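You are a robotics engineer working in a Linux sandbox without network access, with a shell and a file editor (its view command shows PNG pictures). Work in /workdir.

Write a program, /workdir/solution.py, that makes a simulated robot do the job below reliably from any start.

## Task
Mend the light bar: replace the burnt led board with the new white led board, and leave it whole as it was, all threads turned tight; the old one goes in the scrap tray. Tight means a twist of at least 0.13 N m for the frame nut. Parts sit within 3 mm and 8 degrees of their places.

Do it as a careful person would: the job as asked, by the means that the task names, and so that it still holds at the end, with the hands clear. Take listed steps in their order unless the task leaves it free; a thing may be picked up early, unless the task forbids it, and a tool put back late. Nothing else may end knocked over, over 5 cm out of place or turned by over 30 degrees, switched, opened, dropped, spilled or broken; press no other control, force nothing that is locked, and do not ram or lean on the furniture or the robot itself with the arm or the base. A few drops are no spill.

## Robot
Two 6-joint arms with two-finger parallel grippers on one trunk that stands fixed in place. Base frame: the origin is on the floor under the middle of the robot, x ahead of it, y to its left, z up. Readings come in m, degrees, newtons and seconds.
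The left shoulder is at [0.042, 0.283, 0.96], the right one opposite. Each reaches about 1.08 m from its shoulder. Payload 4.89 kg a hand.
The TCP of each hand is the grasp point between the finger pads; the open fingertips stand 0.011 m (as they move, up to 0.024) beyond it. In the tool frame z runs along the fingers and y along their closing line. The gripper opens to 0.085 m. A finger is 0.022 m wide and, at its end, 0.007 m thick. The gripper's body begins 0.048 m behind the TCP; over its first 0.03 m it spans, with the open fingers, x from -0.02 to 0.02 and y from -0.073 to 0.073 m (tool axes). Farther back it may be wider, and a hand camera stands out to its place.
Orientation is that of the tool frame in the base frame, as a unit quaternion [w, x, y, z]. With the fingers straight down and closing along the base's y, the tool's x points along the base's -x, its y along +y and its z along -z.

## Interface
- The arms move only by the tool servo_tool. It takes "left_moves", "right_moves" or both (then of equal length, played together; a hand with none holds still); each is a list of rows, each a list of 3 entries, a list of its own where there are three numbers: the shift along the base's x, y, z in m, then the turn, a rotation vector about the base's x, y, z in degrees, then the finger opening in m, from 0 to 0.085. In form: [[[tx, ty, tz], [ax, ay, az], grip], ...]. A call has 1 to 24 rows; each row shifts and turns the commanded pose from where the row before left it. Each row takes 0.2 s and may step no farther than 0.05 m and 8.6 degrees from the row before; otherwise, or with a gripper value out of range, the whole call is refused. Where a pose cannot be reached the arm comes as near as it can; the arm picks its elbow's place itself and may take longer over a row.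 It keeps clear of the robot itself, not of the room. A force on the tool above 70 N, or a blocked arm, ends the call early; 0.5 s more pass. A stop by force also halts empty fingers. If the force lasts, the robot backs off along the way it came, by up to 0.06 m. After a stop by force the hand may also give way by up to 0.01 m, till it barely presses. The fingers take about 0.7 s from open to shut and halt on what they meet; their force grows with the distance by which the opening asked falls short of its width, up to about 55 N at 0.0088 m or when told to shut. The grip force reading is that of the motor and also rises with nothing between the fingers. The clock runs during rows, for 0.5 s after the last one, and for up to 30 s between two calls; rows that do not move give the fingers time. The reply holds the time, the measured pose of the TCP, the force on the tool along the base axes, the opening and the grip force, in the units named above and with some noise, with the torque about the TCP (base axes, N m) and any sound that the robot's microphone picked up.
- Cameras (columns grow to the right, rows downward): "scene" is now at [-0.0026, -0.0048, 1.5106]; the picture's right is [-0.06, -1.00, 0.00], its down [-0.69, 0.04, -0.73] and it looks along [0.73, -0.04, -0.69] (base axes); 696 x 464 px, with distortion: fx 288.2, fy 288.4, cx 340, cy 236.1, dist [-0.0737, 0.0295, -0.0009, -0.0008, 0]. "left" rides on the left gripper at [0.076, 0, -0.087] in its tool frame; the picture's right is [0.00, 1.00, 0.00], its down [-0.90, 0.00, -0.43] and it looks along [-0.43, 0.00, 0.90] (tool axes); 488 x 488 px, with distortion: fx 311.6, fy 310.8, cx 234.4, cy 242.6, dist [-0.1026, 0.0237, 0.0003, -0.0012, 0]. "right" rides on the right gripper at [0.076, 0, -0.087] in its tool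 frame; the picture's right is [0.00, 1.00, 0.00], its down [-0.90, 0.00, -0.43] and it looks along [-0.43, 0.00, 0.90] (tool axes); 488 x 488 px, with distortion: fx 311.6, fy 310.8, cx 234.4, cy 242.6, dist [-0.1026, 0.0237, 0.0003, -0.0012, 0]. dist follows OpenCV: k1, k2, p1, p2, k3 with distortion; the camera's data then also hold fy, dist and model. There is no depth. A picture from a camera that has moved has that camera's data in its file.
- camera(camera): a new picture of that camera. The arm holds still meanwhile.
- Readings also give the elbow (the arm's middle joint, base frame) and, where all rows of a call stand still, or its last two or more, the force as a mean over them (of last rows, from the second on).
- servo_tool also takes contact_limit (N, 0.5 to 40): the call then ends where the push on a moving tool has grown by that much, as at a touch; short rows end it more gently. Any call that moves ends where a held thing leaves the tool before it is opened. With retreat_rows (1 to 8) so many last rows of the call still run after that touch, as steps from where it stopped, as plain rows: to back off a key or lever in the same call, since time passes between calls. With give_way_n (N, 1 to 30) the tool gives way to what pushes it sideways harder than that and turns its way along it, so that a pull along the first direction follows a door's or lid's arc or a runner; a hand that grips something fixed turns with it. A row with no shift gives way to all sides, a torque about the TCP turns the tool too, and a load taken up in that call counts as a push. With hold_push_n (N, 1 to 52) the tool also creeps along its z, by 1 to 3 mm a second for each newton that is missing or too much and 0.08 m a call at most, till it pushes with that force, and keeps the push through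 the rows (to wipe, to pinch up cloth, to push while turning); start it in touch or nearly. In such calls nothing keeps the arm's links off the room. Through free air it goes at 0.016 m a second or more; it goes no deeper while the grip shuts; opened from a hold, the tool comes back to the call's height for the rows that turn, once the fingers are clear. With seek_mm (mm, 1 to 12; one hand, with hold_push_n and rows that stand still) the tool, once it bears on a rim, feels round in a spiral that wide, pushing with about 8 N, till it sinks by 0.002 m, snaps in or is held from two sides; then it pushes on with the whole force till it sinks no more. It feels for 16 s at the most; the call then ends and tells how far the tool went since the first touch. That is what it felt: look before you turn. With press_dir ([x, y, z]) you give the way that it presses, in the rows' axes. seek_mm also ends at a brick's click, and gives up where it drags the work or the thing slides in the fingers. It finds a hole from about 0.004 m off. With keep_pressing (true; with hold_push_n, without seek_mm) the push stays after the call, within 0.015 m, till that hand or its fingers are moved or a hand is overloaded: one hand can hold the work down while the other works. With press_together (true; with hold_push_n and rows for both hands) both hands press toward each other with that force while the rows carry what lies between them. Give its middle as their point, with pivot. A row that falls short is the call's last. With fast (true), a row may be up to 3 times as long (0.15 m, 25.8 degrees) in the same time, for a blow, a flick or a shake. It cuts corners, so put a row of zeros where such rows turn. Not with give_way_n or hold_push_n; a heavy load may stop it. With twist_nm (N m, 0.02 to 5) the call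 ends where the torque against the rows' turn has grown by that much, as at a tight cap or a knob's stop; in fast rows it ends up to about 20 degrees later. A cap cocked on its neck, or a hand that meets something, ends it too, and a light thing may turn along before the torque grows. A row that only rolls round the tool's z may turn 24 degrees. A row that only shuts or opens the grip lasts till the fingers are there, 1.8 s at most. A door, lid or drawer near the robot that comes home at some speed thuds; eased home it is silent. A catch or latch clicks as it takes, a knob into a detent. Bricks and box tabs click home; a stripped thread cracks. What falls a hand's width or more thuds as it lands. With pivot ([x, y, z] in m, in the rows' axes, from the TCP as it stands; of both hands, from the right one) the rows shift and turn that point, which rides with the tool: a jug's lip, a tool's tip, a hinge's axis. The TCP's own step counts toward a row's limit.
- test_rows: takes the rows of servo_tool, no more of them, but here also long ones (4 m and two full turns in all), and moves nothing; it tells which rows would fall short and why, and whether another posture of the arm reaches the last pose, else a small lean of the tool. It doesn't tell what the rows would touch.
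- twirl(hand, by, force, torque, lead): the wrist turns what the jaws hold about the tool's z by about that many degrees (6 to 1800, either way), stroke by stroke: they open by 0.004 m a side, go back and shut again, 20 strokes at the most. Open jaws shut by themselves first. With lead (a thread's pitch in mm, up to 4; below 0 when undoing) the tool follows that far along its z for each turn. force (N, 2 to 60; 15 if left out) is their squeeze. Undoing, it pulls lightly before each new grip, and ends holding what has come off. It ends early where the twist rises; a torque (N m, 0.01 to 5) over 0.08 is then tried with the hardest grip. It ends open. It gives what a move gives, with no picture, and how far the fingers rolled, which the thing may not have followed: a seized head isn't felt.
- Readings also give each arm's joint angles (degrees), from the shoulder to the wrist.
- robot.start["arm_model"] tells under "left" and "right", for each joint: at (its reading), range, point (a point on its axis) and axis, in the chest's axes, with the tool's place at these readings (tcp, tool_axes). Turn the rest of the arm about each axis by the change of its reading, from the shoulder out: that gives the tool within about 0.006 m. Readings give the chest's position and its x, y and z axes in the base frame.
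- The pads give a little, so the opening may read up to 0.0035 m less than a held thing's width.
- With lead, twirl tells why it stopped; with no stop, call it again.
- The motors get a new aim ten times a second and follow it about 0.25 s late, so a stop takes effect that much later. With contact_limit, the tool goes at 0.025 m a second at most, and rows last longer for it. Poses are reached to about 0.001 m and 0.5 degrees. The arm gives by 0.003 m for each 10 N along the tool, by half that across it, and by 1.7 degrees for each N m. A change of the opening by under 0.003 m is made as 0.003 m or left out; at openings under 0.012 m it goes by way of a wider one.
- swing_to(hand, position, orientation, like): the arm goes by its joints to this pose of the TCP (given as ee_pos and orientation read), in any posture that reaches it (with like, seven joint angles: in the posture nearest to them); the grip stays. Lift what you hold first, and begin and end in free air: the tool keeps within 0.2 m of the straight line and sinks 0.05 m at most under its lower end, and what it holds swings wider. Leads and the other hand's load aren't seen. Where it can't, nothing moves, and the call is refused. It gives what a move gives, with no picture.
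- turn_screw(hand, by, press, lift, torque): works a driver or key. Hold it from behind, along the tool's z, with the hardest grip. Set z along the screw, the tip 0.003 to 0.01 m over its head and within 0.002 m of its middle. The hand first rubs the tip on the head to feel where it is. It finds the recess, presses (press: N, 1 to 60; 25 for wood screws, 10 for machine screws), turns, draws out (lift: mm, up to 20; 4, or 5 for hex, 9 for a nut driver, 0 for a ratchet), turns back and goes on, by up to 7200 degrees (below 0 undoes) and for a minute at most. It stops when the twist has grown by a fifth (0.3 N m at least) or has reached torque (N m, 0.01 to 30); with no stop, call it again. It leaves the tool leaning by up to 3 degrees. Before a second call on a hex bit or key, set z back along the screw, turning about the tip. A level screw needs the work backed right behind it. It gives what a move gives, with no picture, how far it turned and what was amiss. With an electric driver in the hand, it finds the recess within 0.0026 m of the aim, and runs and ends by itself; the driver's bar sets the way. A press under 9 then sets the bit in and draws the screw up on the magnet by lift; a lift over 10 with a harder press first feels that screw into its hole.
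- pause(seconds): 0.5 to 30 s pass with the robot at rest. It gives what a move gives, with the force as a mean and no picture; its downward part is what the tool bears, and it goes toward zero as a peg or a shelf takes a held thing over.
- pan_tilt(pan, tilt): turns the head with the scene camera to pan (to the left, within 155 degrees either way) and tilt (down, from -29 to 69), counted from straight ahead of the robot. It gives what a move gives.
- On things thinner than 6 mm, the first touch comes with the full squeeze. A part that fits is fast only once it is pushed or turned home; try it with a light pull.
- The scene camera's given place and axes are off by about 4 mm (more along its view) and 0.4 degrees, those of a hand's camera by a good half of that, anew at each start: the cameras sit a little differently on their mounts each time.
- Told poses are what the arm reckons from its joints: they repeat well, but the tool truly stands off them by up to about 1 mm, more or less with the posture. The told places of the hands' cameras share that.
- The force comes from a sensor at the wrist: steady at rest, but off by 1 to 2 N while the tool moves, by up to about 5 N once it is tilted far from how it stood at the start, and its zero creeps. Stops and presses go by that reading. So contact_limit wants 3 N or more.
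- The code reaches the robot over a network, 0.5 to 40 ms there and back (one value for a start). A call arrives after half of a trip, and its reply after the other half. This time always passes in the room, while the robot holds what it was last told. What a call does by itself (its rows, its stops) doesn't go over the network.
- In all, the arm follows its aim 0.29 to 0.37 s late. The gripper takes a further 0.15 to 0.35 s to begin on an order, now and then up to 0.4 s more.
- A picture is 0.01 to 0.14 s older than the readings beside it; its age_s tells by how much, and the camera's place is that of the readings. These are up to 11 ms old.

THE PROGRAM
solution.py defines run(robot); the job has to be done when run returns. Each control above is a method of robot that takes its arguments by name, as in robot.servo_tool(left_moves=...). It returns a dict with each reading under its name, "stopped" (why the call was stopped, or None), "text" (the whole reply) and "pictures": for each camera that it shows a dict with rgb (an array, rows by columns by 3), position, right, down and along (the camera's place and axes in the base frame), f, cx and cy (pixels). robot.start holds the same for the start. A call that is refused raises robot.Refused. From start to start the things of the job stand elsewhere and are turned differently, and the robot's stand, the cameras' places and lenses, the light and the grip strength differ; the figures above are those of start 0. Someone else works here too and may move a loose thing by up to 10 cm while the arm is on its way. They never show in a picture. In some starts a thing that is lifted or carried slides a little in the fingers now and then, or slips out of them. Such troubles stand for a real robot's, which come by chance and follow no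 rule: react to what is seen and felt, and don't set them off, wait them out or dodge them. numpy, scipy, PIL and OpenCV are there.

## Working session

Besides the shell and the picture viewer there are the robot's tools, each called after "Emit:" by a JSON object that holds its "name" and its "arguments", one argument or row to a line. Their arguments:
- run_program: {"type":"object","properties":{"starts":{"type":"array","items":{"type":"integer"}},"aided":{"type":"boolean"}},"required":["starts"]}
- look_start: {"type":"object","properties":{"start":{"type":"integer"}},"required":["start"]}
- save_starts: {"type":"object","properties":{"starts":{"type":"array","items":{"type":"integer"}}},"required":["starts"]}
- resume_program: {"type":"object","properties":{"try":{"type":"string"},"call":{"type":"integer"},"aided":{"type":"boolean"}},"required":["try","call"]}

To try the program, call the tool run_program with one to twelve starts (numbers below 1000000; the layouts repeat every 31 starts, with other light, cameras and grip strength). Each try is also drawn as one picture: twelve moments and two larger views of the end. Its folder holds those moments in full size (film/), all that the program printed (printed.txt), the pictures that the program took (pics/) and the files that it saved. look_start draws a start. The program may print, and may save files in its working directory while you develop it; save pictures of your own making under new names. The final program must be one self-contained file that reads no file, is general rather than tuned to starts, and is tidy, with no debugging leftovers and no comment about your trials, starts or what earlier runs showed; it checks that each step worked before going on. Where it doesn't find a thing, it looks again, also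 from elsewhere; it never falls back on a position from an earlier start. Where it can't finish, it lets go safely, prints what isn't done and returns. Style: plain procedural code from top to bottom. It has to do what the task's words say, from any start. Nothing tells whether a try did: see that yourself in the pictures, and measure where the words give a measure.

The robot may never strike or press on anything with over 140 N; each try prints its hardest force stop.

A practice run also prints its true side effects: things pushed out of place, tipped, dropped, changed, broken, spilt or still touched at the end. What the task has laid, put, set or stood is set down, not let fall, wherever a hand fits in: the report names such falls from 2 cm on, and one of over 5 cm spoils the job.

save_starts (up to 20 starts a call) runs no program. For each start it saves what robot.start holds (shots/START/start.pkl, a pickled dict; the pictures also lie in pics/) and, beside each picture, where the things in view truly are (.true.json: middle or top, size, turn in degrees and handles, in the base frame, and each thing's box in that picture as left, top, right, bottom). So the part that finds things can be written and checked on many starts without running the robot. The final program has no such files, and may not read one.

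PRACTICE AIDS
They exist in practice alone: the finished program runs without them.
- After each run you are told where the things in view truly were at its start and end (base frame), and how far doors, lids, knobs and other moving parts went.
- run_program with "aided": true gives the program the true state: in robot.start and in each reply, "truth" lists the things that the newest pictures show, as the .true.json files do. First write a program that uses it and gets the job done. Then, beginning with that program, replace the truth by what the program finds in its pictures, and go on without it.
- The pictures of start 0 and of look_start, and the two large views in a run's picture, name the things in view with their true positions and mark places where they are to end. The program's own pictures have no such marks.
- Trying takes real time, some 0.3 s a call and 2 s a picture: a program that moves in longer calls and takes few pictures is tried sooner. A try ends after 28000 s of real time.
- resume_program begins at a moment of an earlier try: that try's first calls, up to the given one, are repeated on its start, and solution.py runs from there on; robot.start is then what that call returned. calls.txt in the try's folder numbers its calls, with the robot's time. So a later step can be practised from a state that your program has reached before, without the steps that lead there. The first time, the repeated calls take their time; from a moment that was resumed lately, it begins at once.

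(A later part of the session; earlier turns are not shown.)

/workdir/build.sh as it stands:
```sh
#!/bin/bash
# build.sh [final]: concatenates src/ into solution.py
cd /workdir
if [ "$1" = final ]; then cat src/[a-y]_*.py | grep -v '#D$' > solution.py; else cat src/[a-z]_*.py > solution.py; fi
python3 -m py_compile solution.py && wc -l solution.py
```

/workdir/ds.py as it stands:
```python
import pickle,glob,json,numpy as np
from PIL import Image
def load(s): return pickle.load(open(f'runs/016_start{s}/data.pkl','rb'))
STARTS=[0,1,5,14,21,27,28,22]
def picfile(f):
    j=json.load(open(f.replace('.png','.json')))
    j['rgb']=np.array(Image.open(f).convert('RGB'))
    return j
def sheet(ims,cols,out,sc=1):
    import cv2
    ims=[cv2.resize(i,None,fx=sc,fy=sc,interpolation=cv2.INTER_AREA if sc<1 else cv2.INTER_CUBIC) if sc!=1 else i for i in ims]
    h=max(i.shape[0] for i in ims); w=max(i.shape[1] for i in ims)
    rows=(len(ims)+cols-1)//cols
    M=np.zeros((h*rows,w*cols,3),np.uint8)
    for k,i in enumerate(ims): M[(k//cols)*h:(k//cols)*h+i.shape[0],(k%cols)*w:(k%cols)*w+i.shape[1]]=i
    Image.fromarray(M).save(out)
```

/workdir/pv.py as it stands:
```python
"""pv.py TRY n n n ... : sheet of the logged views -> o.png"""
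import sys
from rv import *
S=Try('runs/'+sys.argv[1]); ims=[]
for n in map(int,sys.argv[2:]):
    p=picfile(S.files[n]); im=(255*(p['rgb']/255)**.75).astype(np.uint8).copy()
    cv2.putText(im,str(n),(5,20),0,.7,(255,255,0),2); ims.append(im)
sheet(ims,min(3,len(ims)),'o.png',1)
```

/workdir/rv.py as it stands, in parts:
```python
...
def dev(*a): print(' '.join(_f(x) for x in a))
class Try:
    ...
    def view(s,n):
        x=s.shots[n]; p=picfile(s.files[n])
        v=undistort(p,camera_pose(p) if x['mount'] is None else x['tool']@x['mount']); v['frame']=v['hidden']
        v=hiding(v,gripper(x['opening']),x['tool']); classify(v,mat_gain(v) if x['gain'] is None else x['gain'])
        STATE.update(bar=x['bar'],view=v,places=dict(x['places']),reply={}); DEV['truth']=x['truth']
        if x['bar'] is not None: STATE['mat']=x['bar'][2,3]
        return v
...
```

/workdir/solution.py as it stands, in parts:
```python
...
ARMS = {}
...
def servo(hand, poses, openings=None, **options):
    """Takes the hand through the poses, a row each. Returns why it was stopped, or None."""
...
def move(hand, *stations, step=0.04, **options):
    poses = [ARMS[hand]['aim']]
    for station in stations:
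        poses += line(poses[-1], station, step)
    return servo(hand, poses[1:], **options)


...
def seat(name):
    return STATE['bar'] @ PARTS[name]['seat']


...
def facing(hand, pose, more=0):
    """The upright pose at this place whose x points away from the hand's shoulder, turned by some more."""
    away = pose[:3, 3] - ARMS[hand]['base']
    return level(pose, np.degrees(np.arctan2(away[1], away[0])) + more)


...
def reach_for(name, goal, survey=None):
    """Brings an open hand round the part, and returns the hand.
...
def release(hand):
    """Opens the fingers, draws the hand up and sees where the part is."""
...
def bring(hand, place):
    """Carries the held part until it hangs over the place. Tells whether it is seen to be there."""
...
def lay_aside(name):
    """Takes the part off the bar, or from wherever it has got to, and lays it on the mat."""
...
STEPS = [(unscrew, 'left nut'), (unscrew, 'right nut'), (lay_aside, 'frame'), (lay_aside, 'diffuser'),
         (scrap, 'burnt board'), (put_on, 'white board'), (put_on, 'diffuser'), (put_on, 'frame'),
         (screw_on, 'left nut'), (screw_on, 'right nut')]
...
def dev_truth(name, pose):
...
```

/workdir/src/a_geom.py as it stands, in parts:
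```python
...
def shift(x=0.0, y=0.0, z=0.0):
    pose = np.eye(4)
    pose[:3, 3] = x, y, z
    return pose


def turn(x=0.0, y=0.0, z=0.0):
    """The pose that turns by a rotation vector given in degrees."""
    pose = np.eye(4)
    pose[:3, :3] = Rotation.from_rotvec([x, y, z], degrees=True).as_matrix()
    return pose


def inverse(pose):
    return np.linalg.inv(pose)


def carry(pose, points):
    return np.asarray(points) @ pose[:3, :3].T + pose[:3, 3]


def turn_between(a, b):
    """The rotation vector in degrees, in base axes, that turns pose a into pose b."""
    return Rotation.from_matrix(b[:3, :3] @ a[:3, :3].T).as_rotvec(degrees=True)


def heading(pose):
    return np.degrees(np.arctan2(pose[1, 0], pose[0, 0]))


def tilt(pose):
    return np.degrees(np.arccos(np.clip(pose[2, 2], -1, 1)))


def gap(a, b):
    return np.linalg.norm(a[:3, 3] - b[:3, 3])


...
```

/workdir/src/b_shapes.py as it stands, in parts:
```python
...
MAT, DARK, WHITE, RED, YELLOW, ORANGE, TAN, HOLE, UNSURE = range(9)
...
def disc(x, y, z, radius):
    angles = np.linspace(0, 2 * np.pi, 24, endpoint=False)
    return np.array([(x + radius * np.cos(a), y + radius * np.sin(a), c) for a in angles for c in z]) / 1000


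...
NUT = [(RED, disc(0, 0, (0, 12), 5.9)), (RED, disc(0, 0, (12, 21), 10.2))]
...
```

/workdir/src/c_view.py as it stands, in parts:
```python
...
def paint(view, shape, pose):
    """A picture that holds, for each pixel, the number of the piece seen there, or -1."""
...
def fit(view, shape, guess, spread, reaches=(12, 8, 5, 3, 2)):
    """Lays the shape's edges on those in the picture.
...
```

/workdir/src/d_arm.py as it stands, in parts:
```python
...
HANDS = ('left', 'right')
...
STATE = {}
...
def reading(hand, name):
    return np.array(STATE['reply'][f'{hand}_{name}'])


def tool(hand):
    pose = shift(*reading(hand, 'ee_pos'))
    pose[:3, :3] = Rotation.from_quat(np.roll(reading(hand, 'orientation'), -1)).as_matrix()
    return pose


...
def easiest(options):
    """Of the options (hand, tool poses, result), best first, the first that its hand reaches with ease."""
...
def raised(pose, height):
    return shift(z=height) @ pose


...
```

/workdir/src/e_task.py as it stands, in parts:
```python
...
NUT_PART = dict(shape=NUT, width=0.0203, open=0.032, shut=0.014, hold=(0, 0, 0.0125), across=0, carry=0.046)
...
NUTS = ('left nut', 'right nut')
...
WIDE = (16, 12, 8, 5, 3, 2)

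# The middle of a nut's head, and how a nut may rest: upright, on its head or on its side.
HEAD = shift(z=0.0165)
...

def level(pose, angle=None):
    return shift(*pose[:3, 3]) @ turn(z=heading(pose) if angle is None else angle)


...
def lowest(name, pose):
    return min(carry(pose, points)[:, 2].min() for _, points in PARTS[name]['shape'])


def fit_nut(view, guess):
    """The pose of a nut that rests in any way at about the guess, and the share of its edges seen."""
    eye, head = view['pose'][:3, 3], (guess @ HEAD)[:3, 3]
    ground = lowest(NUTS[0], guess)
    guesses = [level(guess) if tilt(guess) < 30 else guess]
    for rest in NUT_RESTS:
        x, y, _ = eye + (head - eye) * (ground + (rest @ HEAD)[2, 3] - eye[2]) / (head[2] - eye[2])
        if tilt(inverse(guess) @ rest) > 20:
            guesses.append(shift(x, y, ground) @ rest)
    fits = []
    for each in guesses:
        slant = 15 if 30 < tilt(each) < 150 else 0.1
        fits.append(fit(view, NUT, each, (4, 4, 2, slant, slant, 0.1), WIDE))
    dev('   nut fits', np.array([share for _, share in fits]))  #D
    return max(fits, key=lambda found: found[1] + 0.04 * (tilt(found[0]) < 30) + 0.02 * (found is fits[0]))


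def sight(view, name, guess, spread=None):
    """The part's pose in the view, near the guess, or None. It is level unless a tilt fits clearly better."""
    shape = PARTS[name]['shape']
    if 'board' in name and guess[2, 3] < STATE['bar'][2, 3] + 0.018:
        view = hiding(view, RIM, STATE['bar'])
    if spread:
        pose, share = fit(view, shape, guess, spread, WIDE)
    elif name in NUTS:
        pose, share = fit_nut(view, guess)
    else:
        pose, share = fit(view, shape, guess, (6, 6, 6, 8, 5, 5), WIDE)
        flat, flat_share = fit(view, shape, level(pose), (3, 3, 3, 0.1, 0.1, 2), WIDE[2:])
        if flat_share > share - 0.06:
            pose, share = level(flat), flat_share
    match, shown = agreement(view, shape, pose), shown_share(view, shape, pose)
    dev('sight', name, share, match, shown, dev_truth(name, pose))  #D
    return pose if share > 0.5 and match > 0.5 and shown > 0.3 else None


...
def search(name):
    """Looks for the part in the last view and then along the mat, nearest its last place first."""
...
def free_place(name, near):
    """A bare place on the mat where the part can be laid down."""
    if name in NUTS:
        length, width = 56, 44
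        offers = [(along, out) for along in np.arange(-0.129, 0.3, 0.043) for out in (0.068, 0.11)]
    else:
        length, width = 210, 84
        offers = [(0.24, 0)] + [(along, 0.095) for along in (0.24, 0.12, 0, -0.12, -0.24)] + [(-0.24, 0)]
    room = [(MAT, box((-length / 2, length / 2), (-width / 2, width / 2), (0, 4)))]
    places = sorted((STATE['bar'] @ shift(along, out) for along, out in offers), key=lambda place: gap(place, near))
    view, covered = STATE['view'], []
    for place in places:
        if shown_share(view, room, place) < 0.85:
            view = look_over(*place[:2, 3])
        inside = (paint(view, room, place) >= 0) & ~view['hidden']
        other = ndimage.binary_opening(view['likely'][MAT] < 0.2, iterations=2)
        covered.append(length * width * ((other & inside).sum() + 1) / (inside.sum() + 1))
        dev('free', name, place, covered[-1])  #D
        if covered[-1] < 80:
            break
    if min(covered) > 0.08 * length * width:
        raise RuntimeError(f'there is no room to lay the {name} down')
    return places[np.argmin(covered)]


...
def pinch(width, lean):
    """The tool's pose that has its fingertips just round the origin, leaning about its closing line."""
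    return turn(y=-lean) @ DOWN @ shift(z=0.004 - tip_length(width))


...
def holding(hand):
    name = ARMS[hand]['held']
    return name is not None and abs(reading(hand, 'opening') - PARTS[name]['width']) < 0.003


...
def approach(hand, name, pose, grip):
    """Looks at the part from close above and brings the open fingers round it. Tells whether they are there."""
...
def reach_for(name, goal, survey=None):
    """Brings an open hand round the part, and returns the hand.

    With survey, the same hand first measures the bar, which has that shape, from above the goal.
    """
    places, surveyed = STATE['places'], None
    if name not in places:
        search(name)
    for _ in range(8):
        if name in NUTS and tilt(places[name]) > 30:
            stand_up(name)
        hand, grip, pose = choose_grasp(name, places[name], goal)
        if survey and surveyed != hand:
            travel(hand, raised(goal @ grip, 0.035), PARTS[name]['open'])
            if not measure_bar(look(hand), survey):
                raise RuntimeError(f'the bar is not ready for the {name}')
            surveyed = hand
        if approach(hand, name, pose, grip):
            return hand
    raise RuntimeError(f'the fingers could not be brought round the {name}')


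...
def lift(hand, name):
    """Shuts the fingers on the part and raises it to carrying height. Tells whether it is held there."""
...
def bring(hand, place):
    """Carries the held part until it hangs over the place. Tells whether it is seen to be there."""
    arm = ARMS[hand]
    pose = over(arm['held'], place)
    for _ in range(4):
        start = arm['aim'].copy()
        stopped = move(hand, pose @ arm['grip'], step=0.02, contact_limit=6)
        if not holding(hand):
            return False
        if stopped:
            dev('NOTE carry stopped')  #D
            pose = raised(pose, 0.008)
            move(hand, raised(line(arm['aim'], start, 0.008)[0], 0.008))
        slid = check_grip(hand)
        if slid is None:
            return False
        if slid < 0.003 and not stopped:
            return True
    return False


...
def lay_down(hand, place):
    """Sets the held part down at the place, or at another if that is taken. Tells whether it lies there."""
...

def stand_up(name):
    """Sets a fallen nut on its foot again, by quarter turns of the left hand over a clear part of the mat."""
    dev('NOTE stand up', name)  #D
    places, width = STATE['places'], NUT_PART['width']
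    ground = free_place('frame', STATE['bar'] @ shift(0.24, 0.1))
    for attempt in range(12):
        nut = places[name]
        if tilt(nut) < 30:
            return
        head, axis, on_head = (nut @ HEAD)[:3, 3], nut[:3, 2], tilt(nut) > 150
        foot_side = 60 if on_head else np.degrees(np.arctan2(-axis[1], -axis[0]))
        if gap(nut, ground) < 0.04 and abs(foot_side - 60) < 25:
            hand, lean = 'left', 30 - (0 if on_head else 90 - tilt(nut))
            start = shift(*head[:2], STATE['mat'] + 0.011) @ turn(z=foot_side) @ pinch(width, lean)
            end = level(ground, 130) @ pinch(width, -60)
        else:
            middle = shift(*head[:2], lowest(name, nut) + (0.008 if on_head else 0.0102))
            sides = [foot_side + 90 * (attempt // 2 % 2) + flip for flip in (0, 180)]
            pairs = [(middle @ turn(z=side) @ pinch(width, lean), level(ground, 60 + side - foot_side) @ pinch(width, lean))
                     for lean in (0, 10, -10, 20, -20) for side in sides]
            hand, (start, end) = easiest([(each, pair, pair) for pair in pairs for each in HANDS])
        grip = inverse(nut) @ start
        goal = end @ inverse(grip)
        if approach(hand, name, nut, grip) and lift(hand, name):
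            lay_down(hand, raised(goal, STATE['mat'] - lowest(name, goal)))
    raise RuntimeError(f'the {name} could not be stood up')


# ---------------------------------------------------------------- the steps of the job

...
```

```bash
cd /workdir && python3 - <<'EOF'
import re
p='src/e_task.py'; s=open(p).read()
old=s[s.index("# The middle of a nut's head, and how"):s.index("def level(")]
new='''# The middle of a nut and of its head, and how a nut may rest: upright, on its side or on its head.
MIDDLE, HEAD = shift(z=0.0125), shift(z=0.0165)
NUT_RESTS = [turn(z=angle) @ turn(y=slant) for slant, step in ((0, 360), (71, 20), (90, 20), (155, 45), (180, 360))
             for angle in range(0, 360, step)]


'''
s=s.replace(old,new)
old=s[s.index("def fit_nut("):s.index("def sight(")]
new='''def resting_nuts(view, guess):
    """Poses in which a nut near the guess may rest on the mat or the frame, best match of the red patch first."""
    shown = ~view['hidden'] & (paint(view, [(RED, disc(0, 0, (-12, 12), 24))], level(guess @ MIDDLE)) >= 0)
    red = view['likely'][RED] * shown
    if red.sum() < 50:
        return []
    row, column = ndimage.center_of_mass(red)
    eye, ray = view['pose'][:3, 3], view['pose'][:3, :3] @ [*((column, row) - view['middle']), view['f']]
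    scored = []
    for ground in (STATE['mat'], STATE['mat'] + 0.033):
        for rest in NUT_RESTS:
            pose = rest @ inverse(MIDDLE)
            pose = shift(*eye + ray * (ground - lowest(NUTS[0], pose) - eye[2]) / ray[2]) @ pose
            area = (paint(view, NUT, pose) >= 0) & shown
            scored.append((red[area].sum() / (area.sum() + red[~area].sum()), pose))
    return [pose for _, pose in sorted(scored, key=lambda each: -each[0])]


def fit_nut(view, guess):
    """The pose of a nut that rests in any way near the guess, and the share of its edges seen."""
    def fitted(pose):
        slant = 10 if 20 < tilt(pose) < 170 else 0.1
        return fit(view, NUT, pose, (3, 3, 2, slant, slant, 0.1), WIDE)

    fits = [fitted(level(guess) if tilt(guess) < 20 else guess)]
    if fits[0][1] < 0.88:
        rests = resting_nuts(view, guess)
        fits += [fitted(pose) for pose in rests[:6] + [pose for pose in rests if tilt(pose) < 1]]
    dev('   nut fits', np.array([share for _, share in fits]))  #D
    return max(fits, key=lambda found: found[1] + 0.04 * (tilt(found[0]) < 20) + 0.02 * (found is fits[0]))


'''
s=s.replace(old,new)
open(p,'w').write(s)
EOF
cat > t13.py <<'EOF'
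"""fit_nut on all views that show a nut clearly; the guess is an upright nut some mm off"""
import sys,time
from rv import *
import rv
rv.dev=lambda *a:None; dev=rv.dev
from multiprocessing import Pool
def one(d):
    S=Try(d); out=[]; rng=np.random.default_rng(0); last=None
    for n,x in S.shots.items():
        if x['held'] or x['mount'] is None or n not in S.files: continue
        for t in x['truth']:
            if 'nut' not in t['name'] or 'centre' not in t: continue
            c=np.array(t['centre'])
            if np.linalg.norm(c[:2]-x['tool'][:2,3])>0.05 or x['tool'][2,3]>0.95: continue
            if t['tilt']<10 and rng.random()>0.25: continue
            v=S.view(n); g=shift(*(c[:2]+rng.normal(0,0.004,2)),STATE['mat'] if t['tilt']>10 else c[2]-0.0115)
            t0=time.time(); p,sh=fit_nut(v,g); e=(carry(p,[0,0,.0105])-c)*1000
            out.append((d[5:],n,t['tilt'],round(tilt(p)),round(sh,2),e.round(1),round(time.time()-t0,2)))
    return out
if __name__=='__main__':
    R=sum(Pool(4).map(one,[d for a in sys.argv[1:] for d in sorted(glob.glob(f'runs/{a}_start*'))]),[])
    bad=[r for r in R if abs(r[2]-r[3])>12 or r[4]<0.72 or np.abs(r[5][:2]).max()>2]
    print(len(R),'views',sum(r[2]>10 for r in R),'fallen',len(bad),'odd', 'time',max(r[6] for r in R))
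    for r in bad[:40]: print(*r)
    print('shares upright',np.percentile([r[4] for r in R if r[2]<10],[0,5,50]),'fallen',np.percentile([r[4] for r in R if r[2]>10],[0,5,50]))
EOF
nproc; time python3 t13.py 020 018
```

```text
2
131 views 80 fallen 18 odd time 1.16
020_start13 169 159 157 0.83 [ 1.3  2.9 -0.4] 0.36
020_start24 86 90 78 0.95 [ 2.2 -0.3 -2.5] 1.14
020_start3 129 90 69 0.94 [ 0.8 -0.9 -1.6] 0.34
020_start3 141 90 68 0.94 [ 0.5 -0.7 -1.7] 0.74
020_start3 181 90 69 0.96 [ 0.7  0.2 -1.3] 0.71
020_start3 205 90 69 0.91 [ 0.8 -0.1 -1.9] 0.45
020_start5 175 71 91 1.0 [-0.3 -1.3  0.4] 0.73
020_start5 181 71 91 1.0 [-0.5 -0.8  0.4] 0.79
020_start5 193 71 91 1.0 [-0.5 -1.   0.4] 1.12
020_start5 211 71 91 0.98 [-0.6 -1.2  0.2] 0.91
018_start0 469 6 0 0.93 [ 0.4 -2.1 -4.4] 0.33
018_start2 421 2 161 0.69 [ 2.4 -5.  -5.2] 1.15
018_start20 412 10 0 0.66 [ 2.1 -0.4 -3.9] 0.66
018_start24 556 0 0 0.92 [ 2.1 -1.  -1.5] 0.05
018_start28 459 2 0 0.68 [ 2.5 -3.3 -6.5] 0.99
018_start3 432 7 0 0.51 [  5.6  -3.7 -11.7] 0.81
018_start6 440 2 0 0.79 [ 3.5 -2.  -6.9] 0.39
018_start8 422 6 91 0.58 [  4.7  -4.7 -13.1] 0.74
shares upright [0.51 0.68 0.9 ] fallen [0.72 0.78 0.98]
real	0m32.674s
user	0m55.842s
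sys	0m1.047s
```

```bash
cd /workdir && python3 - <<'EOF'
p='src/e_task.py'; s=open(p).read()
old=s[s.index("def stand_up("):s.index("# ---------------------------------------------------------------- the steps of the job")]
new='''def beside_bar(nut):
    """Where the fingers have room round a nut that lies close by the bar, closing along its side; else None."""
    x, y, z = (inverse(STATE['bar']) @ nut @ MIDDLE)[:3, 3]
    if z > 0.025 or abs(x) > 0.14 or abs(y) > 0.062:
        return None
    if abs(x) - 0.107 > abs(y) - 0.035:
        return STATE['bar'] @ shift(np.sign(x) * max(abs(x), 0.12), y, z) @ turn(z=90 + 90 * np.sign(x))
    return STATE['bar'] @ shift(x, np.sign(y) * max(abs(y), 0.041 if abs(x) < 0.055 else 0.048), z) @ turn(z=-90)


def stand_up(name):
    """Sees to it that the nut stands free on its foot: takes a dropped one to a clear place and tips it up there."""
    width, ground = NUT_PART['width'], None
    for attempt in range(12):
        nut = STATE['places'][name]
        if tilt(nut) < 30 and beside_bar(nut) is None:
            return
        dev('NOTE stand up', name, tilt(nut), beside_bar(nut) is not None)  #D
        if ground is None:
            ground = free_place('frame', STATE['bar'] @ shift(0.24, 0.1))
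        lying = 30 < tilt(nut) < 150
        foot_side = np.degrees(np.arctan2(-nut[1, 2], -nut[0, 2])) if lying else 60
        if gap(nut, ground) < 0.04 and abs(foot_side - 60) < 25:
            hand, lean = 'left', tilt(nut) - 60 if lying else 30
            start = shift(*(nut @ HEAD)[:2, 3], STATE['mat'] + 0.011) @ turn(z=foot_side) @ pinch(width, lean)
            end = level(ground, 130) @ pinch(width, -60)
        else:
            middle = beside_bar(nut)
            if middle is None:
                middle = level(nut @ MIDDLE, (foot_side + 90 * (attempt // 2 % 2) + 90) % 180 - 90)
            pairs = [(middle @ pinch(width, lean), level(ground, heading(middle) + spin) @ pinch(width, lean))
                     for spin in (60 - foot_side, 0) for lean in (0, 10, -10, 20, -20)]
            hand, (start, end) = easiest([(each, pair, pair) for pair in pairs for each in HANDS])
        grip = inverse(nut) @ start
        goal = end @ inverse(grip)
        if approach(hand, name, nut, grip) and lift(hand, name):
            lay_down(hand, raised(goal, STATE['mat'] - lowest(name, goal)))
    raise RuntimeError(f'the {name} could not be stood up')


'''
s=s.replace(old,new)
s=s.replace("""        if name in NUTS and tilt(places[name]) > 30:
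            stand_up(name)""","""        if name in NUTS:
            stand_up(name)""")
s=s.replace("for out in (0.068, 0.11)]","for out in (0.078, 0.112)]")
s=s.replace("PARTS[name]['width']) < 0.003","PARTS[name]['width']) < 0.002")
s=s.replace("""    return pose if share > 0.5 and match > 0.5 and shown > 0.3 else None""",
"""    enough = 0.65 if name in NUTS and not spread else 0.5
    return pose if share > enough and match > 0.5 and shown > 0.3 else None""")
open(p,'w').write(s)
p='src/d_arm.py'; s=open(p).read()
s=s.replace("""        if stopped:
            arm['aim'] = tool(hand)
            return stopped
""","""        free, off = np.linalg.norm(reading(hand, 'wrist_force')) < 2.5, gap(tool(hand), arm['aim'])
        if free and (off > 0.005 or np.linalg.norm(turn_between(tool(hand), arm['aim'])) > 4):
            stopped = stopped or 'it fell short'
        if stopped:
            arm['aim'] = tool(hand)
            return stopped
        if free and off > 0.002:
            dev('NOTE rebased', off * 1000)  #D
            arm['aim'][:3, 3] = tool(hand)[:3, 3]
""")
open(p,'w').write(s)
EOF
cat > t14.py <<'EOF'
import glob,re,numpy as np,collections
D=collections.defaultdict(list)
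for f in glob.glob('runs/018_start*/log.txt')+glob.glob('runs/020_start*/log.txt'):
    L=open(f).read().split('\n'); op=None
    for l in L:
        m=re.search(r' op (\S+) F',l)
        if m: op=float(m.group(1))
        if 'lowered' in l or ' slid ' in l: D[min((18,20.3,38,56),key=lambda w:abs(w-op))].append(op)
for k,v in D.items(): print(k,len(v),np.percentile(v,[0,2,50,98,100]))
EOF
python3 t14.py; grep -h 'twists\|      \. ' runs/020_start24/log.txt | tail -22 | cut -c1-170
```

```text
20.3 245 [19.9 19.9 20.4 21.3 21.8]
56 60 [55.9 55.9 56.  56.4 56.4]
38 48 [37.9 37.9 38.  38.1 38.1]
18 50 [17.7 17.7 18.  18.1 18.1]
#258 562.5       . l 24 {'twist_nm': 0.08} [771.50 224.70 830.60] e [-0.50 -1.00 -0.50] op 20.00 F [0.00 -2.80 -0.20] Tz 0.06 el 78.70  
#259 569.1       . l 24 {'twist_nm': 0.08} [771.50 224.70 830.60] e [-0.50 -1.00 -0.30] op 20.80 F [0.00 -2.00 -0.10] Tz 0.04 el 78.80  
#260 575.7       . l 24 {'twist_nm': 0.08} [771.70 224.80 830.70] e [-0.30 -0.90 -0.00] op 20.00 F [0.10 -2.80 0.20] Tz 0.05 el 78.80  
#261 582.1       . l 24 {'twist_nm': 0.08} [771.70 225.00 830.60] e [-0.30 -0.70 0.10] op 20.80 F [-3.50 0.70 1.60] Tz 0.04 el 78.60  
#262 588.7       . l 24 {'twist_nm': 0.08} [771.90 225.00 830.50] e [-0.10 -0.70 0.20] op 20.00 F [-3.00 0.40 0.50] Tz 0.03 el 78.40  
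#263 595.2       . l 24 {'twist_nm': 0.08} [771.80 225.00 830.50] e [-0.20 -0.70 0.20] op 20.80 F [-3.50 0.30 1.10] Tz 0.08 el 78.30  
#264 601.2       . l 24 {'twist_nm': 0.08} [771.90 225.20 830.70] e  op 20.00 F [-0.50 0.40 0.50] Tz -0.07 el 79.00 STOP stopped in row 20 (left hand): the torque grew by
#265 602.4       . l 1  [771.90 225.20 830.70] e [0.00 0.00 0.00] op 29.60 F [-0.20 0.30 0.80] Tz 0.03 el 79.00  
#269 608.4       . l 8  [771.60 225.30 830.20] e [-0.40 -0.10 -0.10] op 20.40 F [-1.00 1.30 -0.20] Tz -0.02 el 78.70  
#270 609.2       . l 1  [771.70 225.30 830.20] e [-0.30 -0.10 -0.10] op 20.00 F [0.50 -0.30 0.20] Tz 0.12 el 78.80  
#271 610.0       . l 1  [771.70 225.20 830.20] e [-0.30 -0.20 -0.10] op 20.00 F [-0.30 0.20 -0.20] Tz 0.17 el 78.80  
#272 610.8       . l 1  [771.70 225.20 830.20] e [-0.30 -0.20 -0.10] op 20.00 F [-0.30 0.70 0.00] Tz 0.13 el 78.90  
#273 611.6       . l 1  [771.70 225.20 830.10] e [-0.30 -0.30 -0.20] op 20.00 F [0.10 0.50 0.60] Tz 0.16 el 79.00  
#274 612.3       . l 1  [771.70 225.20 830.10] e [-0.30 -0.30 -0.20] op 20.00 F [0.50 0.50 0.20] Tz 0.23 el 79.00  
#275 613.1       . l 1  [771.80 225.10 830.10] e [-0.20 -0.40 -0.20] op 20.00 F [0.40 0.20 0.00] Tz 0.22 el 79.00  
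#276 613.9       . l 1  [771.80 225.10 830.10] e [-0.20 -0.40 -0.20] op 20.40 F [0.80 0.00 0.20] Tz 0.30 el 79.10  
#276 613.9 twists 0.03 [0.00 0.09 0.14 0.10 0.13 0.20 0.19 0.27]
#277 615.1       . l 1  [771.80 225.10 830.10] e [-0.20 -0.40 -0.20] op 32.40 F [0.30 0.30 0.10] Tz 0.04 el 79.10  
#278 616.9       . l 6  [771.60 225.30 875.20] e [-0.40 -0.20 -0.10] op 32.40 F [0.00 0.20 0.20] Tz 0.01 el 77.00  
#281 619.3       . l 1  [771.60 225.30 875.00] e [-0.40 -0.20 -0.30] op 44.40 F [0.10 0.50 0.20] Tz 0.01 el 77.00  
#282 620.1       . r 1  [500.20 -450.00 1050.20] e [0.20 -0.00 0.20] op 85.20 F [-0.40 -0.10 -0.90] Tz -0.01 el 111.30  
#283 623.3       . l 13  [499.50 450.10 1050.00] e [-0.50 0.10 0.00] op 44.40 F [0.10 0.50 0.10] Tz 0.03 el 111.30  
```

```bash
cd /workdir && cat > exp_drop.py <<'EOF'

def drop_test(name):
    rng = np.random.default_rng(int(abs(STATE['robot'].start['left_ee_pos'][0]) * 1e4))
    for k in range(4):
        hand = reach_for(name, seat(name))
        if not lift(hand, name): continue
        place = STATE['bar'] @ shift(rng.uniform(0.03, 0.12), [0.07, 0.048, 0.04][k]) if k < 3 else seat(name) @ shift(rng.uniform(-.004, .012), rng.uniform(0.004, .012))
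        bring(hand, facing(hand, place))
        a = ARMS[hand]['aim']
        move(hand, shift(*a[:3, 3]) @ turn(*rng.normal(0, 6, 2)) @ shift(*-a[:3, 3]) @ a)
        servo(hand, [ARMS[hand]['aim'].copy()] * 2, [0.026, 0.014])
        dev('NOTE dropped', k)
        release(hand)
        lay_aside(name)
        dev('NOTE recovered', k, dev_truth(name, STATE['places'][name]))
STEPS[:] = [(unscrew, 'left nut'), (drop_test, 'left nut')]
EOF
./build.sh && cat exp_drop.py >> solution.py
```

```text
1268 solution.py
```

Emit:
{"name": "run_program", "arguments": {
  "starts": [1,3,5,8,13,24],
  "aided": true
}}

```text
start 1: the program ran to its end; ended at 372 s after 172 calls; force stops 0; side effects: none; picture: runs/021_start1/film.png
truly, at the start (base frame, m): white led board middle [0.659, -0.134, 0.772], turned -71.0 degrees; opal diffuser middle [0.77, 0.04, 0.791], turned -90.0 degrees; clamp frame middle [0.77, 0.04, 0.788], turned -90.0 degrees; frame nut middle [0.77, 0.126, 0.803], turned -90.0 degrees; frame nut middle [0.77, -0.046, 0.803], turned -90.0 degrees; lightbar scrap top [0.772, -0.215, 0.764], turned -90.0 degrees; light bar board middle [0.725, 0.04, 0.759], turned -90.0 degrees; scrap tray middle [0.772, -0.215, 0.773], turned -90.0 degrees; light bar housing middle [0.77, 0.04, 0.779], turned -90.0 degrees
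truly, at the end (base frame, m): white led board middle [0.659, -0.134, 0.772], turned -71.0 degrees; opal diffuser middle [0.77, 0.04, 0.791], turned -90.0 degrees; clamp frame middle [0.77, 0.04, 0.788], turned -90.0 degrees; frame nut middle [0.675, 0.28, 0.77], turned 149.0 degrees; frame nut middle [0.77, -0.046, 0.803], turned -90.0 degrees; lightbar scrap top [0.772, -0.215, 0.764], turned -90.0 degrees; light bar board middle [0.725, 0.04, 0.759], turned -90.0 degrees; light bar housing middle [0.77, 0.04, 0.779], turned -90.0 degrees; sticky notes middle [0.92, 0.31, 0.755], turned -97.0 degrees; mug middle [0.93, 0.45, 0.797], turned -30.0 degrees; light bar leaflet middle [0.926, 0.04, 0.883], turned -90.0 degrees; rechargeable battery middle [0.875, 0.535, 0.775], turned -90.0 degrees; rechargeable battery middle [0.875, 0.57, 0.775], turned -90.0 degrees
Stopped because the left arm was stopped: it fell short.
Not done: drop test left nut
Traceback (most recent call last):
  File "solution.py", line 1265, in run
    try: _run(Counter(robot))
         ~~~~^^^^^^^^^^^^^^^^
  File "solution.py", line 1221, in run
    let_go()
    ~~~~~~^^
  File "solution.py", line 1199, in let_go
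    park(hand)
    ~~~~^^^^^^
  File "solution.py", line 503, in park
    travel(hand, ARMS[hand]['rest'])
    ~~~~~~^^^^^^^^^^^^^^^^^^^^^^^^^^
  File "solution.py", line 498, in travel
    raise RuntimeError(f'the {hand} arm was stopped: {stopped}')
RuntimeError: the left arm was stopped: it fell short

start 3: the program ran to its end; ended at 320 s after 115 calls; force stops 0; side effects: none; picture: runs/021_start3/film.png
truly, at the start (base frame, m): white led board middle [0.782, 0.039, 0.767], turned 90.0 degrees; opal diffuser middle [0.92, 0.19, 0.791], turned -90.0 degrees; clamp frame middle [0.92, 0.19, 0.788], turned -90.0 degrees; frame nut middle [0.92, 0.276, 0.803], turned -90.0 degrees; frame nut middle [0.92, 0.104, 0.803], turned -90.0 degrees; lightbar scrap top [0.922, -0.065, 0.764], turned -90.0 degrees
truly, at the end (base frame, m): white led board middle [0.782, 0.039, 0.767], turned 90.0 degrees; opal diffuser middle [0.92, 0.19, 0.791], turned -90.0 degrees; clamp frame middle [0.92, 0.19, 0.788], turned -90.0 degrees; frame nut middle [0.83, 0.431, 0.77], turned 158.0 degrees; frame nut middle [0.92, 0.104, 0.803], turned -90.0 degrees; lightbar scrap top [0.922, -0.065, 0.764], turned -90.0 degrees
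truly, parts that move: near dimmer dial turns from -120 (shut) to 120 (open) degrees: 0 at the start, 0 to 0 on the way, 0 at the end
Stopped because the left arm was stopped: it fell short.
Not done: drop test left nut

start 5: the program ran to its end; ended at 583 s after 317 calls; force stops 0; side effects: none; picture: runs/021_start5/film.png
truly, at the start (base frame, m): white led board middle [0.715, -0.14, 0.771], turned 87.0 degrees; opal diffuser middle [0.82, 0.19, 0.791], turned -90.0 degrees; clamp frame middle [0.82, 0.19, 0.788], turned -90.0 degrees; frame nut middle [0.82, 0.276, 0.803], turned -90.0 degrees; frame nut middle [0.82, 0.104, 0.803], turned -90.0 degrees; lightbar scrap top [0.822, -0.065, 0.764], turned -90.0 degrees; light bar board middle [0.775, 0.19, 0.759], turned -90.0 degrees; light bar housing middle [0.82, 0.19, 0.779], turned -90.0 degrees; scrap tray middle [0.822, -0.065, 0.773], turned -90.0 degrees
truly, at the end (base frame, m): white led board middle [0.715, -0.14, 0.771], turned 87.0 degrees; opal diffuser middle [0.82, 0.19, 0.791], turned -90.0 degrees; clamp frame middle [0.82, 0.19, 0.788], turned -90.0 degrees; frame nut middle [0.742, 0.276, 0.77], turned 60.0 degrees; frame nut middle [0.82, 0.104, 0.803], turned -90.0 degrees; lightbar scrap top [0.822, -0.065, 0.764], turned -90.0 degrees
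truly, parts that move: near dimmer dial turns from -120 (shut) to 120 (open) degrees: 0 at the start, 0 to 0 on the way, 0 at the end; near light switch turns from -12 (shut) to 12 (open) degrees: 12 at the start, 12 to 12 on the way, 12 at the end
The light bar is mended.

start 8: the program ran to its end; ended at 448 s after 222 calls; force stops 0; side effects: none; picture: runs/021_start8/film.png
truly, at the start (base frame, m): white led board middle [0.794, -0.21, 0.772], turned 90.0 degrees; opal diffuser middle [0.87, -0.01, 0.791], turned -90.0 degrees; clamp frame middle [0.87, -0.01, 0.788], turned -90.0 degrees; frame nut middle [0.87, 0.076, 0.803], turned -90.0 degrees; frame nut middle [0.87, -0.096, 0.803], turned -90.0 degrees; lightbar scrap top [0.872, -0.265, 0.764], turned -90.0 degrees; scrap tray middle [0.872, -0.265, 0.773], turned -90.0 degrees
truly, at the end (base frame, m): white led board middle [0.794, -0.21, 0.772], turned 90.0 degrees; opal diffuser middle [0.87, -0.01, 0.791], turned -90.0 degrees; clamp frame middle [0.87, -0.01, 0.788], turned -90.0 degrees; frame nut middle [0.776, 0.231, 0.77], turned 161.0 degrees; frame nut middle [0.87, -0.096, 0.803], turned -90.0 degrees; lightbar scrap top [0.872, -0.265, 0.764], turned -90.0 degrees
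Stopped because the left nut could not be stood up.
Not done: drop test left nut

start 13: the program ran to its end; ended at 887 s after 540 calls; force stops 0; side effects: none; picture: runs/021_start13/film.png
truly, at the start (base frame, m): white led board middle [0.826, -0.188, 0.772], turned 88.0 degrees; opal diffuser middle [0.92, 0.14, 0.791], turned -90.0 degrees; clamp frame middle [0.92, 0.14, 0.788], turned -90.0 degrees; frame nut middle [0.92, 0.226, 0.803], turned -90.0 degrees; frame nut middle [0.92, 0.054, 0.803], turned -90.0 degrees; lightbar scrap top [0.818, 0.015, 0.764], turned 84.0 degrees; scrap tray middle [0.818, 0.015, 0.773], turned 84.0 degrees
truly, at the end (base frame, m): white led board middle [0.826, -0.188, 0.772], turned 88.0 degrees; opal diffuser middle [0.92, 0.139, 0.791], turned -90.0 degrees; clamp frame middle [0.92, 0.139, 0.788], turned -90.0 degrees; frame nut middle [0.922, 0.381, 0.77], turned -30.0 degrees; frame nut middle [0.92, 0.053, 0.803], turned -90.0 degrees; lightbar scrap top [0.818, 0.015, 0.764], turned 84.0 degrees
truly, parts that move: near light switch turns from -12 (shut) to 12 (open) degrees: 12 at the start, 12 to 12 on the way, 12 at the end; near dimmer dial turns from -120 (shut) to 120 (open) degrees: 0 at the start, 0 to 0 on the way, 0 at the end
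Stopped because the left arm was stopped: it fell short.
Not done: drop test left nut

start 24: the program ran to its end; ended at 699 s after 400 calls; force stops 0; side effects: none; picture: runs/021_start24/film.png
truly, at the start (base frame, m): white led board middle [0.638, -0.215, 0.768], turned -89.0 degrees; opal diffuser middle [0.77, 0.14, 0.791], turned -90.0 degrees; clamp frame middle [0.77, 0.14, 0.788], turned -90.0 degrees; frame nut middle [0.77, 0.226, 0.803], turned -90.0 degrees; frame nut middle [0.77, 0.054, 0.803], turned -90.0 degrees; lightbar scrap top [0.761, -0.095, 0.764], turned 93.0 degrees; mug middle [0.93, 0.55, 0.797], turned -30.0 degrees; sticky notes middle [0.92, 0.41, 0.755], turned -97.0 degrees; rechargeable battery middle [0.875, 0.635, 0.775], turned -90.0 degrees; scrap tray middle [0.761, -0.095, 0.773], turned 93.0 degrees; light bar housing middle [0.77, 0.14, 0.779], turned -90.0 degrees; light bar board middle [0.725, 0.14, 0.759], turned -90.0 degrees; rechargeable battery middle [0.875, 0.67, 0.775], turned -90.0 degrees; right spring contact middle [0.879, 0.744, 0.824], slid to -0.0 (shut 0.0, open 0.004); light bar leaflet middle [0.926, 0.14, 0.883], turned -90.0 degrees; left spring contact middle [0.879, 0.766, 0.824], slid to -0.0 (shut 0.0, open 0.004)
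truly, at the end (base frame, m): white led board middle [0.638, -0.215, 0.768], turned -89.0 degrees; opal diffuser middle [0.771, 0.14, 0.791], turned -90.0 degrees; clamp frame middle [0.771, 0.14, 0.788], turned -90.0 degrees; frame nut middle [0.693, 0.226, 0.77], turned -127.0 degrees; frame nut middle [0.77, 0.054, 0.803], turned -90.0 degrees; lightbar scrap top [0.761, -0.095, 0.764], turned 93.0 degrees
truly, parts that move: right spring contact slides from 0 (shut) to 4 (open) mm: -0 at the start, -0 to -0 on the way, -0 at the end; left spring contact slides from 0 (shut) to 4 (open) mm: -0 at the start, -0 to -0 on the way, -0 at the end; near dimmer dial turns from -120 (shut) to 120 (open) degrees: 0 at the start, 0 to 0 on the way, 0 at the end; near light switch turns from -12 (shut) to 12 (open) degrees: 12 at the start, 12 to 12 on the way, 12 at the end
The light bar is mended.
```

```bash
cd /workdir && for s in 1 3 13; do echo == $s; grep -B5 -A2 -m1 'fell short\|rebased' runs/021_start$s/log.txt | cut -c1-180;  tail -5 runs/021_start$s/log.txt | cut -c1-150; done; echo; for s in 1 3 5 8 13 24; do echo == $s $(grep -o 'NOTE [a-z]* [a-z0-9]*\( left nut [0-9.]* [TF]\)\?\|LOST' runs/021_start$s/log.txt | sed 's/NOTE //; s/stand up left nut/su/; s/\.[0-9]* / /' | tr '\n' ';'); done
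```

```text
== 1
#168 367.3       . l 1  [671.60 270.60 882.90] e [0.00 0.00 0.00] op 43.50 F [0.30 0.00 -0.20] Tz 0.02 el 86.40  
#169 368.1       . r 1  [500.30 -449.60 1050.40] e [0.30 0.40 0.40] op 85.20 F [0.10 1.00 0.30] Tz 0.00 el 111.30  
#170 369.2       . l 24  [670.50 269.90 883.60] e [168.80 -178.30 -164.70] op 43.50 F [0.00 -0.10 -0.20] Tz 0.01 el 86.50  
#171 370.5       . l 24  [670.60 269.80 903.90] e [161.50 -170.60 -138.30] op 43.50 F [0.20 -0.30 0.00] Tz 0.00 el 85.30  
#172 371.8       . l 24  [669.40 268.90 924.40] e [160.20 -171.40 -118.80] op 43.50 F [0.30 0.10 -0.40] Tz 0.01 el 83.80  
== 3
#111 310.9       . l 19  [825.70 424.00 882.80] e [2.50 8.20 51.20] op 31.50 F [0.60 0.80 -0.40] Tz 0.04 el 58.00  
#112 312.2       . l 1  [825.90 423.20 882.50] e [0.20 -0.80 -0.30] op 43.70 F [0.80 0.50 -0.10] Tz 0.04 el 57.70  
#113 313.1       . r 1  [500.00 -450.00 1049.70] e [-0.00 0.00 -0.30] op 85.10 F [0.00 -0.30 0.40] Tz 0.02 el 111.40  
#114 318.6       . l 24  [500.10 449.70 1049.60] e [0.10 -0.30 -0.40] op 43.70 F [0.00 -0.30 -0.60] Tz -0.01 el 111.50  
#115 319.6       . l 1  [500.20 449.60 1049.50] e [0.20 -0.40 -0.50] op 43.70 F [0.20 -0.30 -0.70] Tz -0.01 el 111.50  
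== 13
#536 878.5       . l 20  [918.50 373.60 883.50] e [4.80 6.60 51.00] op 31.60 F [-0.70 -0.50 -0.60] Tz -0.05 el 15.60  
#537 879.8       . l 1  [918.50 373.60 883.40] e [0.00 0.00 -0.10] op 43.70 F [-1.10 -0.10 -0.40] Tz -0.04 el 15.60  
#538 880.6       . r 1  [500.00 -449.90 1049.90] e [-0.00 0.10 -0.10] op 85.10 F [-0.70 1.00 0.20] Tz 0.01 el 111.40  
#539 886.0       . l 24  [499.60 450.30 1050.00] e [-0.40 0.30 0.00] op 43.70 F [-0.50 0.10 -0.40] Tz -0.03 el 111.30  
#540 886.8       . l 1  [499.90 450.20 1050.00] e [-0.10 0.20 0.00] op 43.70 F [-0.30 0.30 -0.20] Tz -0.03 el 111.30  

== 1 dropped 0;LOST;su 91 T;LOST;su 91 T;LOST;su 93 T;LOST;su 93 T;LOST;su 92 T;su 91 T;su 92 F;
== 3 dropped 0;LOST;su 89 T;su 91 F;
== 5 dropped 0;LOST;recovered 0;dropped 1;LOST;su 71 T;su 86 F;recovered 1;dropped 2;LOST;su 88 T;su 87 T;su 88 F;recovered 2;dropped 3;LOST;recovered 3;
== 8 dropped 0;LOST;su 91 T;LOST;su 91 T;LOST;su 91 T;LOST;su 91 T;LOST;su 91 T;LOST;su 91 T;LOST;su 91 T;LOST;su 91 T;LOST;su 91 T;LOST;su 91 T;LOST;su 91 T;LOST;su 91 T;
== 13 dropped 0;LOST;su 91 T;LOST;su 91 T;LOST;su 92 T;LOST;su 92 T;LOST;su 91 T;LOST;su 91 T;LOST;su 91 T;LOST;su 91 T;LOST;su 92 T;su 92 F;recovered 0;dropped 1;LOST;su 89 T;su 87 T;su 84 T;su 88 T;su 91 F;recovered 1;dropped 2;LOST;su 96 T;LOST;su 96 T;LOST;su 97 T;LOST;su 97 T;LOST;su 98 T;su 100 T;su 96 F;recovered 2;dropped 3;LOST;su 89 F;su 88 F;su 90 F;
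== 24 dropped 0;LOST;su 69 F;su 71 F;recovered 0;dropped 1;LOST;su 72 T;LOST;su 73 T;su 91 T;su 91 F;recovered 1;dropped 2;LOST;su 92 T;su 86 T;su 87 T;su 91 F;recovered 2;dropped 3;LOST;recovered 3;
```

```bash
cd /workdir && sed -n '/^#15[0-9] /p;/^#16[0-7] /p' runs/021_start1/log.txt | cut -c1-175; sed -n '/^#9[0-9] /p;/^#10[0-3] /p' runs/021_start8/log.txt | cut -c1-175
```

```text
#150 337.5       . l 8 {'contact_limit': 5} [718.70 137.10 790.60] e [-0.10 -0.60 0.20] op 32.40 F [0.20 -0.20 0.40] Tz 0.00 el 83.80  
#151 339.0       . l 1  [718.50 137.20 790.50] e [-0.30 -0.50 0.10] op 20.70 F [-0.10 -0.30 0.10] Tz 0.00 el 84.20  
#152 342.1       . l 12 {'contact_limit': 8} [718.70 137.10 835.00] e [-0.10 -0.60 -0.10] op 20.70 F [0.00 -0.20 -0.70] Tz -0.02 el 82.70  
#154 343.1 sight left nut 0.88 0.99 0.93 [0.7065 0.1371 0.8149 h-103.7 t90.5] err [-1.04 0.14 -0.15] dyaw -13.7 tilt 90
#154 343.1    slid [-0.10 -0.04 0.09 0.02 -0.54 -0.00]
#155 349.9       . l 17 {'contact_limit': 6} [674.80 278.30 835.60] e [0.10 -0.60 0.40] op 20.70 F [0.20 -0.10 -0.30] Tz -0.02 el 99.70  
#157 350.9 sight left nut 0.90 0.97 0.77 [0.6809 0.2888 0.8152 h97.5 t92.3] err [-0.31 0.76 -0.27] dyaw -52.5 tilt 91
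#157 350.9    slid [0.49 -0.03 0.51 0.01 0.84 0.00]
#158 351.9       . l 1  [674.70 279.10 835.50] e [-0.50 -0.50 0.30] op 20.70 F [0.20 -0.30 -0.10] Tz 0.00 el 99.30  
#159 354.0       . l 7 {'contact_limit': 3.5} [674.80 279.10 801.50] e [-0.40 -0.50 -0.10] op 20.70 F [0.30 -0.20 0.40] Tz -0.01 el 100.50  
#160 356.2       . l 8 {'contact_limit': 3.5} [674.80 279.30 790.40] e  op 20.70 F [0.10 -0.30 0.40] Tz 0.00 el 100.80 STOP stopped in row 8 (left hand): the force on the tool
#160 356.2 lowered 0.76 [-0.46 -0.17 -0.75 -0.08 0.11 -0.01]
#161 357.5       . l 1  [674.70 279.30 790.40] e [-0.10 0.00 0.00] op 31.50 F [0.10 -0.10 0.20] Tz 0.00 el 100.80  
#162 359.3       . l 6  [675.20 278.80 835.80] e [0.40 -0.50 0.40] op 31.50 F [-0.20 0.30 0.00] Tz -0.02 el 99.20  
#164 360.4    nut fits [1.00]
#164 360.4 sight left nut 1.00 0.99 1.00 [0.6805 0.2895 0.7702 h104.1 t92.2] err [0.18 0.47 -0.19] dyaw -44.9 tilt 90
#164 360.4 NOTE stand up left nut 92.16 False
#165 363.4       . l 24  [672.50 273.10 843.80] e [5.40 6.60 0.30] op 31.50 F [0.60 0.70 0.10] Tz 0.04 el 88.80  
#166 364.7       . l 19  [671.90 271.90 863.60] e [5.20 6.00 31.90] op 31.50 F [0.10 -0.10 0.00] Tz -0.01 el 87.60  
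#167 366.0       . l 19  [671.60 270.60 882.90] e [4.90 4.70 51.20] op 31.50 F [0.40 0.10 0.00] Tz 0.02 el 86.40  
#90 265.4 free frame [0.7749 0.2296 0.7579 h90.2 t0.0] 1.11
#91 269.0       . l 11  [823.40 30.80 832.80] e [-0.20 -1.10 0.00] op 31.70 F [0.50 -0.10 0.50] Tz 0.02 el 44.90  
#93 270.1    nut fits [0.92]
#93 270.1 sight left nut 0.92 0.99 1.00 [0.8119 0.0349 0.7683 h161.5 t91.3] err [1.09 -0.56 -1.92] dyaw 85.5 tilt 90
#94 271.4       . l 2  [823.90 32.00 817.90] e [0.00 0.00 -0.50] op 31.70 F [0.60 0.00 0.70] Tz 0.02 el 46.60  
#95 273.7       . l 8 {'contact_limit': 5} [823.70 31.60 788.30] e [-0.20 -0.40 -0.10] op 31.70 F [0.50 0.20 0.70] Tz 0.03 el 47.70  
#96 275.8       . l 1  [823.60 31.60 788.30] e [-0.30 -0.40 -0.10] op 22.80 F [0.10 0.10 0.40] Tz 0.03 el 47.80  
#96 275.8 LOST left nut
#97 277.1       . l 1  [823.60 31.60 788.30] e [-0.30 -0.40 -0.10] op 31.90 F [0.60 0.10 0.50] Tz 0.02 el 47.80  
#98 279.0       . l 6  [823.70 31.50 834.00] e [-0.20 -0.50 0.60] op 31.90 F [0.40 -0.20 0.10] Tz 0.01 el 45.80  
#100 280.0    nut fits [0.96]
#100 280.0 sight left nut 0.96 0.99 1.00 [0.8117 0.0352 0.7685 h171.2 t91.6] err [0.89 -0.35 -1.75] dyaw -84.8 tilt 90
#100 280.0 NOTE stand up left nut 91.57 True
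#101 281.9       . l 5  [823.50 31.60 833.10] e [-0.30 -0.60 -0.50] op 31.90 F [0.40 0.10 0.70] Tz 0.03 el 45.10  
#103 282.9    nut fits [0.94]
#103 282.9 sight left nut 0.94 0.99 1.00 [0.8116 0.0351 0.7684 h170.4 t91.9] err [0.84 -0.32 -1.96] dyaw -85.6 tilt 90
```

```bash
cd /workdir && python3 - <<'EOF'
import pickle,numpy as np
s=pickle.load(open('shots/1/start.pkl','rb'))
m=s['arm_model']['left']
for k,v in m.items(): print(k,np.round(v,3).tolist())
print(s['left_joint angles'])
EOF
python3 pv.py 021_start8 $(grep -o '^#[0-9]* .* sight' runs/021_start8/log.txt | cut -d' ' -f1 | tr -d '#' | uniq | sed -n '5,7p')
```

```text
at [11.26, 2.91, 0.01, 100.5, 103.4, 89.98, 11.23]
range [[-170.0, 170.0], [-95.0, 112.0], [0.0, 0.0], [2.0, 164.0], [-66.0, 273.0], [-170.0, 170.0], [-175.0, 175.0]]
point [[0.06, 0.42, 0.0], [0.033, 0.285, 0.0], [0.033, 0.285, 0.0], [0.08, 0.409, 0.424], [0.454, 0.334, 0.334], [0.429, 0.21, 0.334], [0.527, 0.19, 0.234]]
axis [[0.0, 0.0, -1.0], [0.195, 0.981, 0.0], [0.0, 0.0, 0.0], [0.195, 0.981, 0.0], [-0.195, -0.981, 0.0], [0.981, -0.195, -0.0], [0.0, 0.0, 1.0]]Traceback (most recent call last):
  File "<stdin>", line 4, in <module>
    return _wrapfunc(a, 'round', decimals=decimals, out=out)
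    return _wrapit(obj, method, *args, **kwds)
    result = getattr(arr, method)(*args, **kwds)
numpy._core._exceptions._UFuncOutputCastingError: Cannot cast ufunc 'multiply' output from dtype('float64') to dtype('bool') with casting rule 'same_kind'
```

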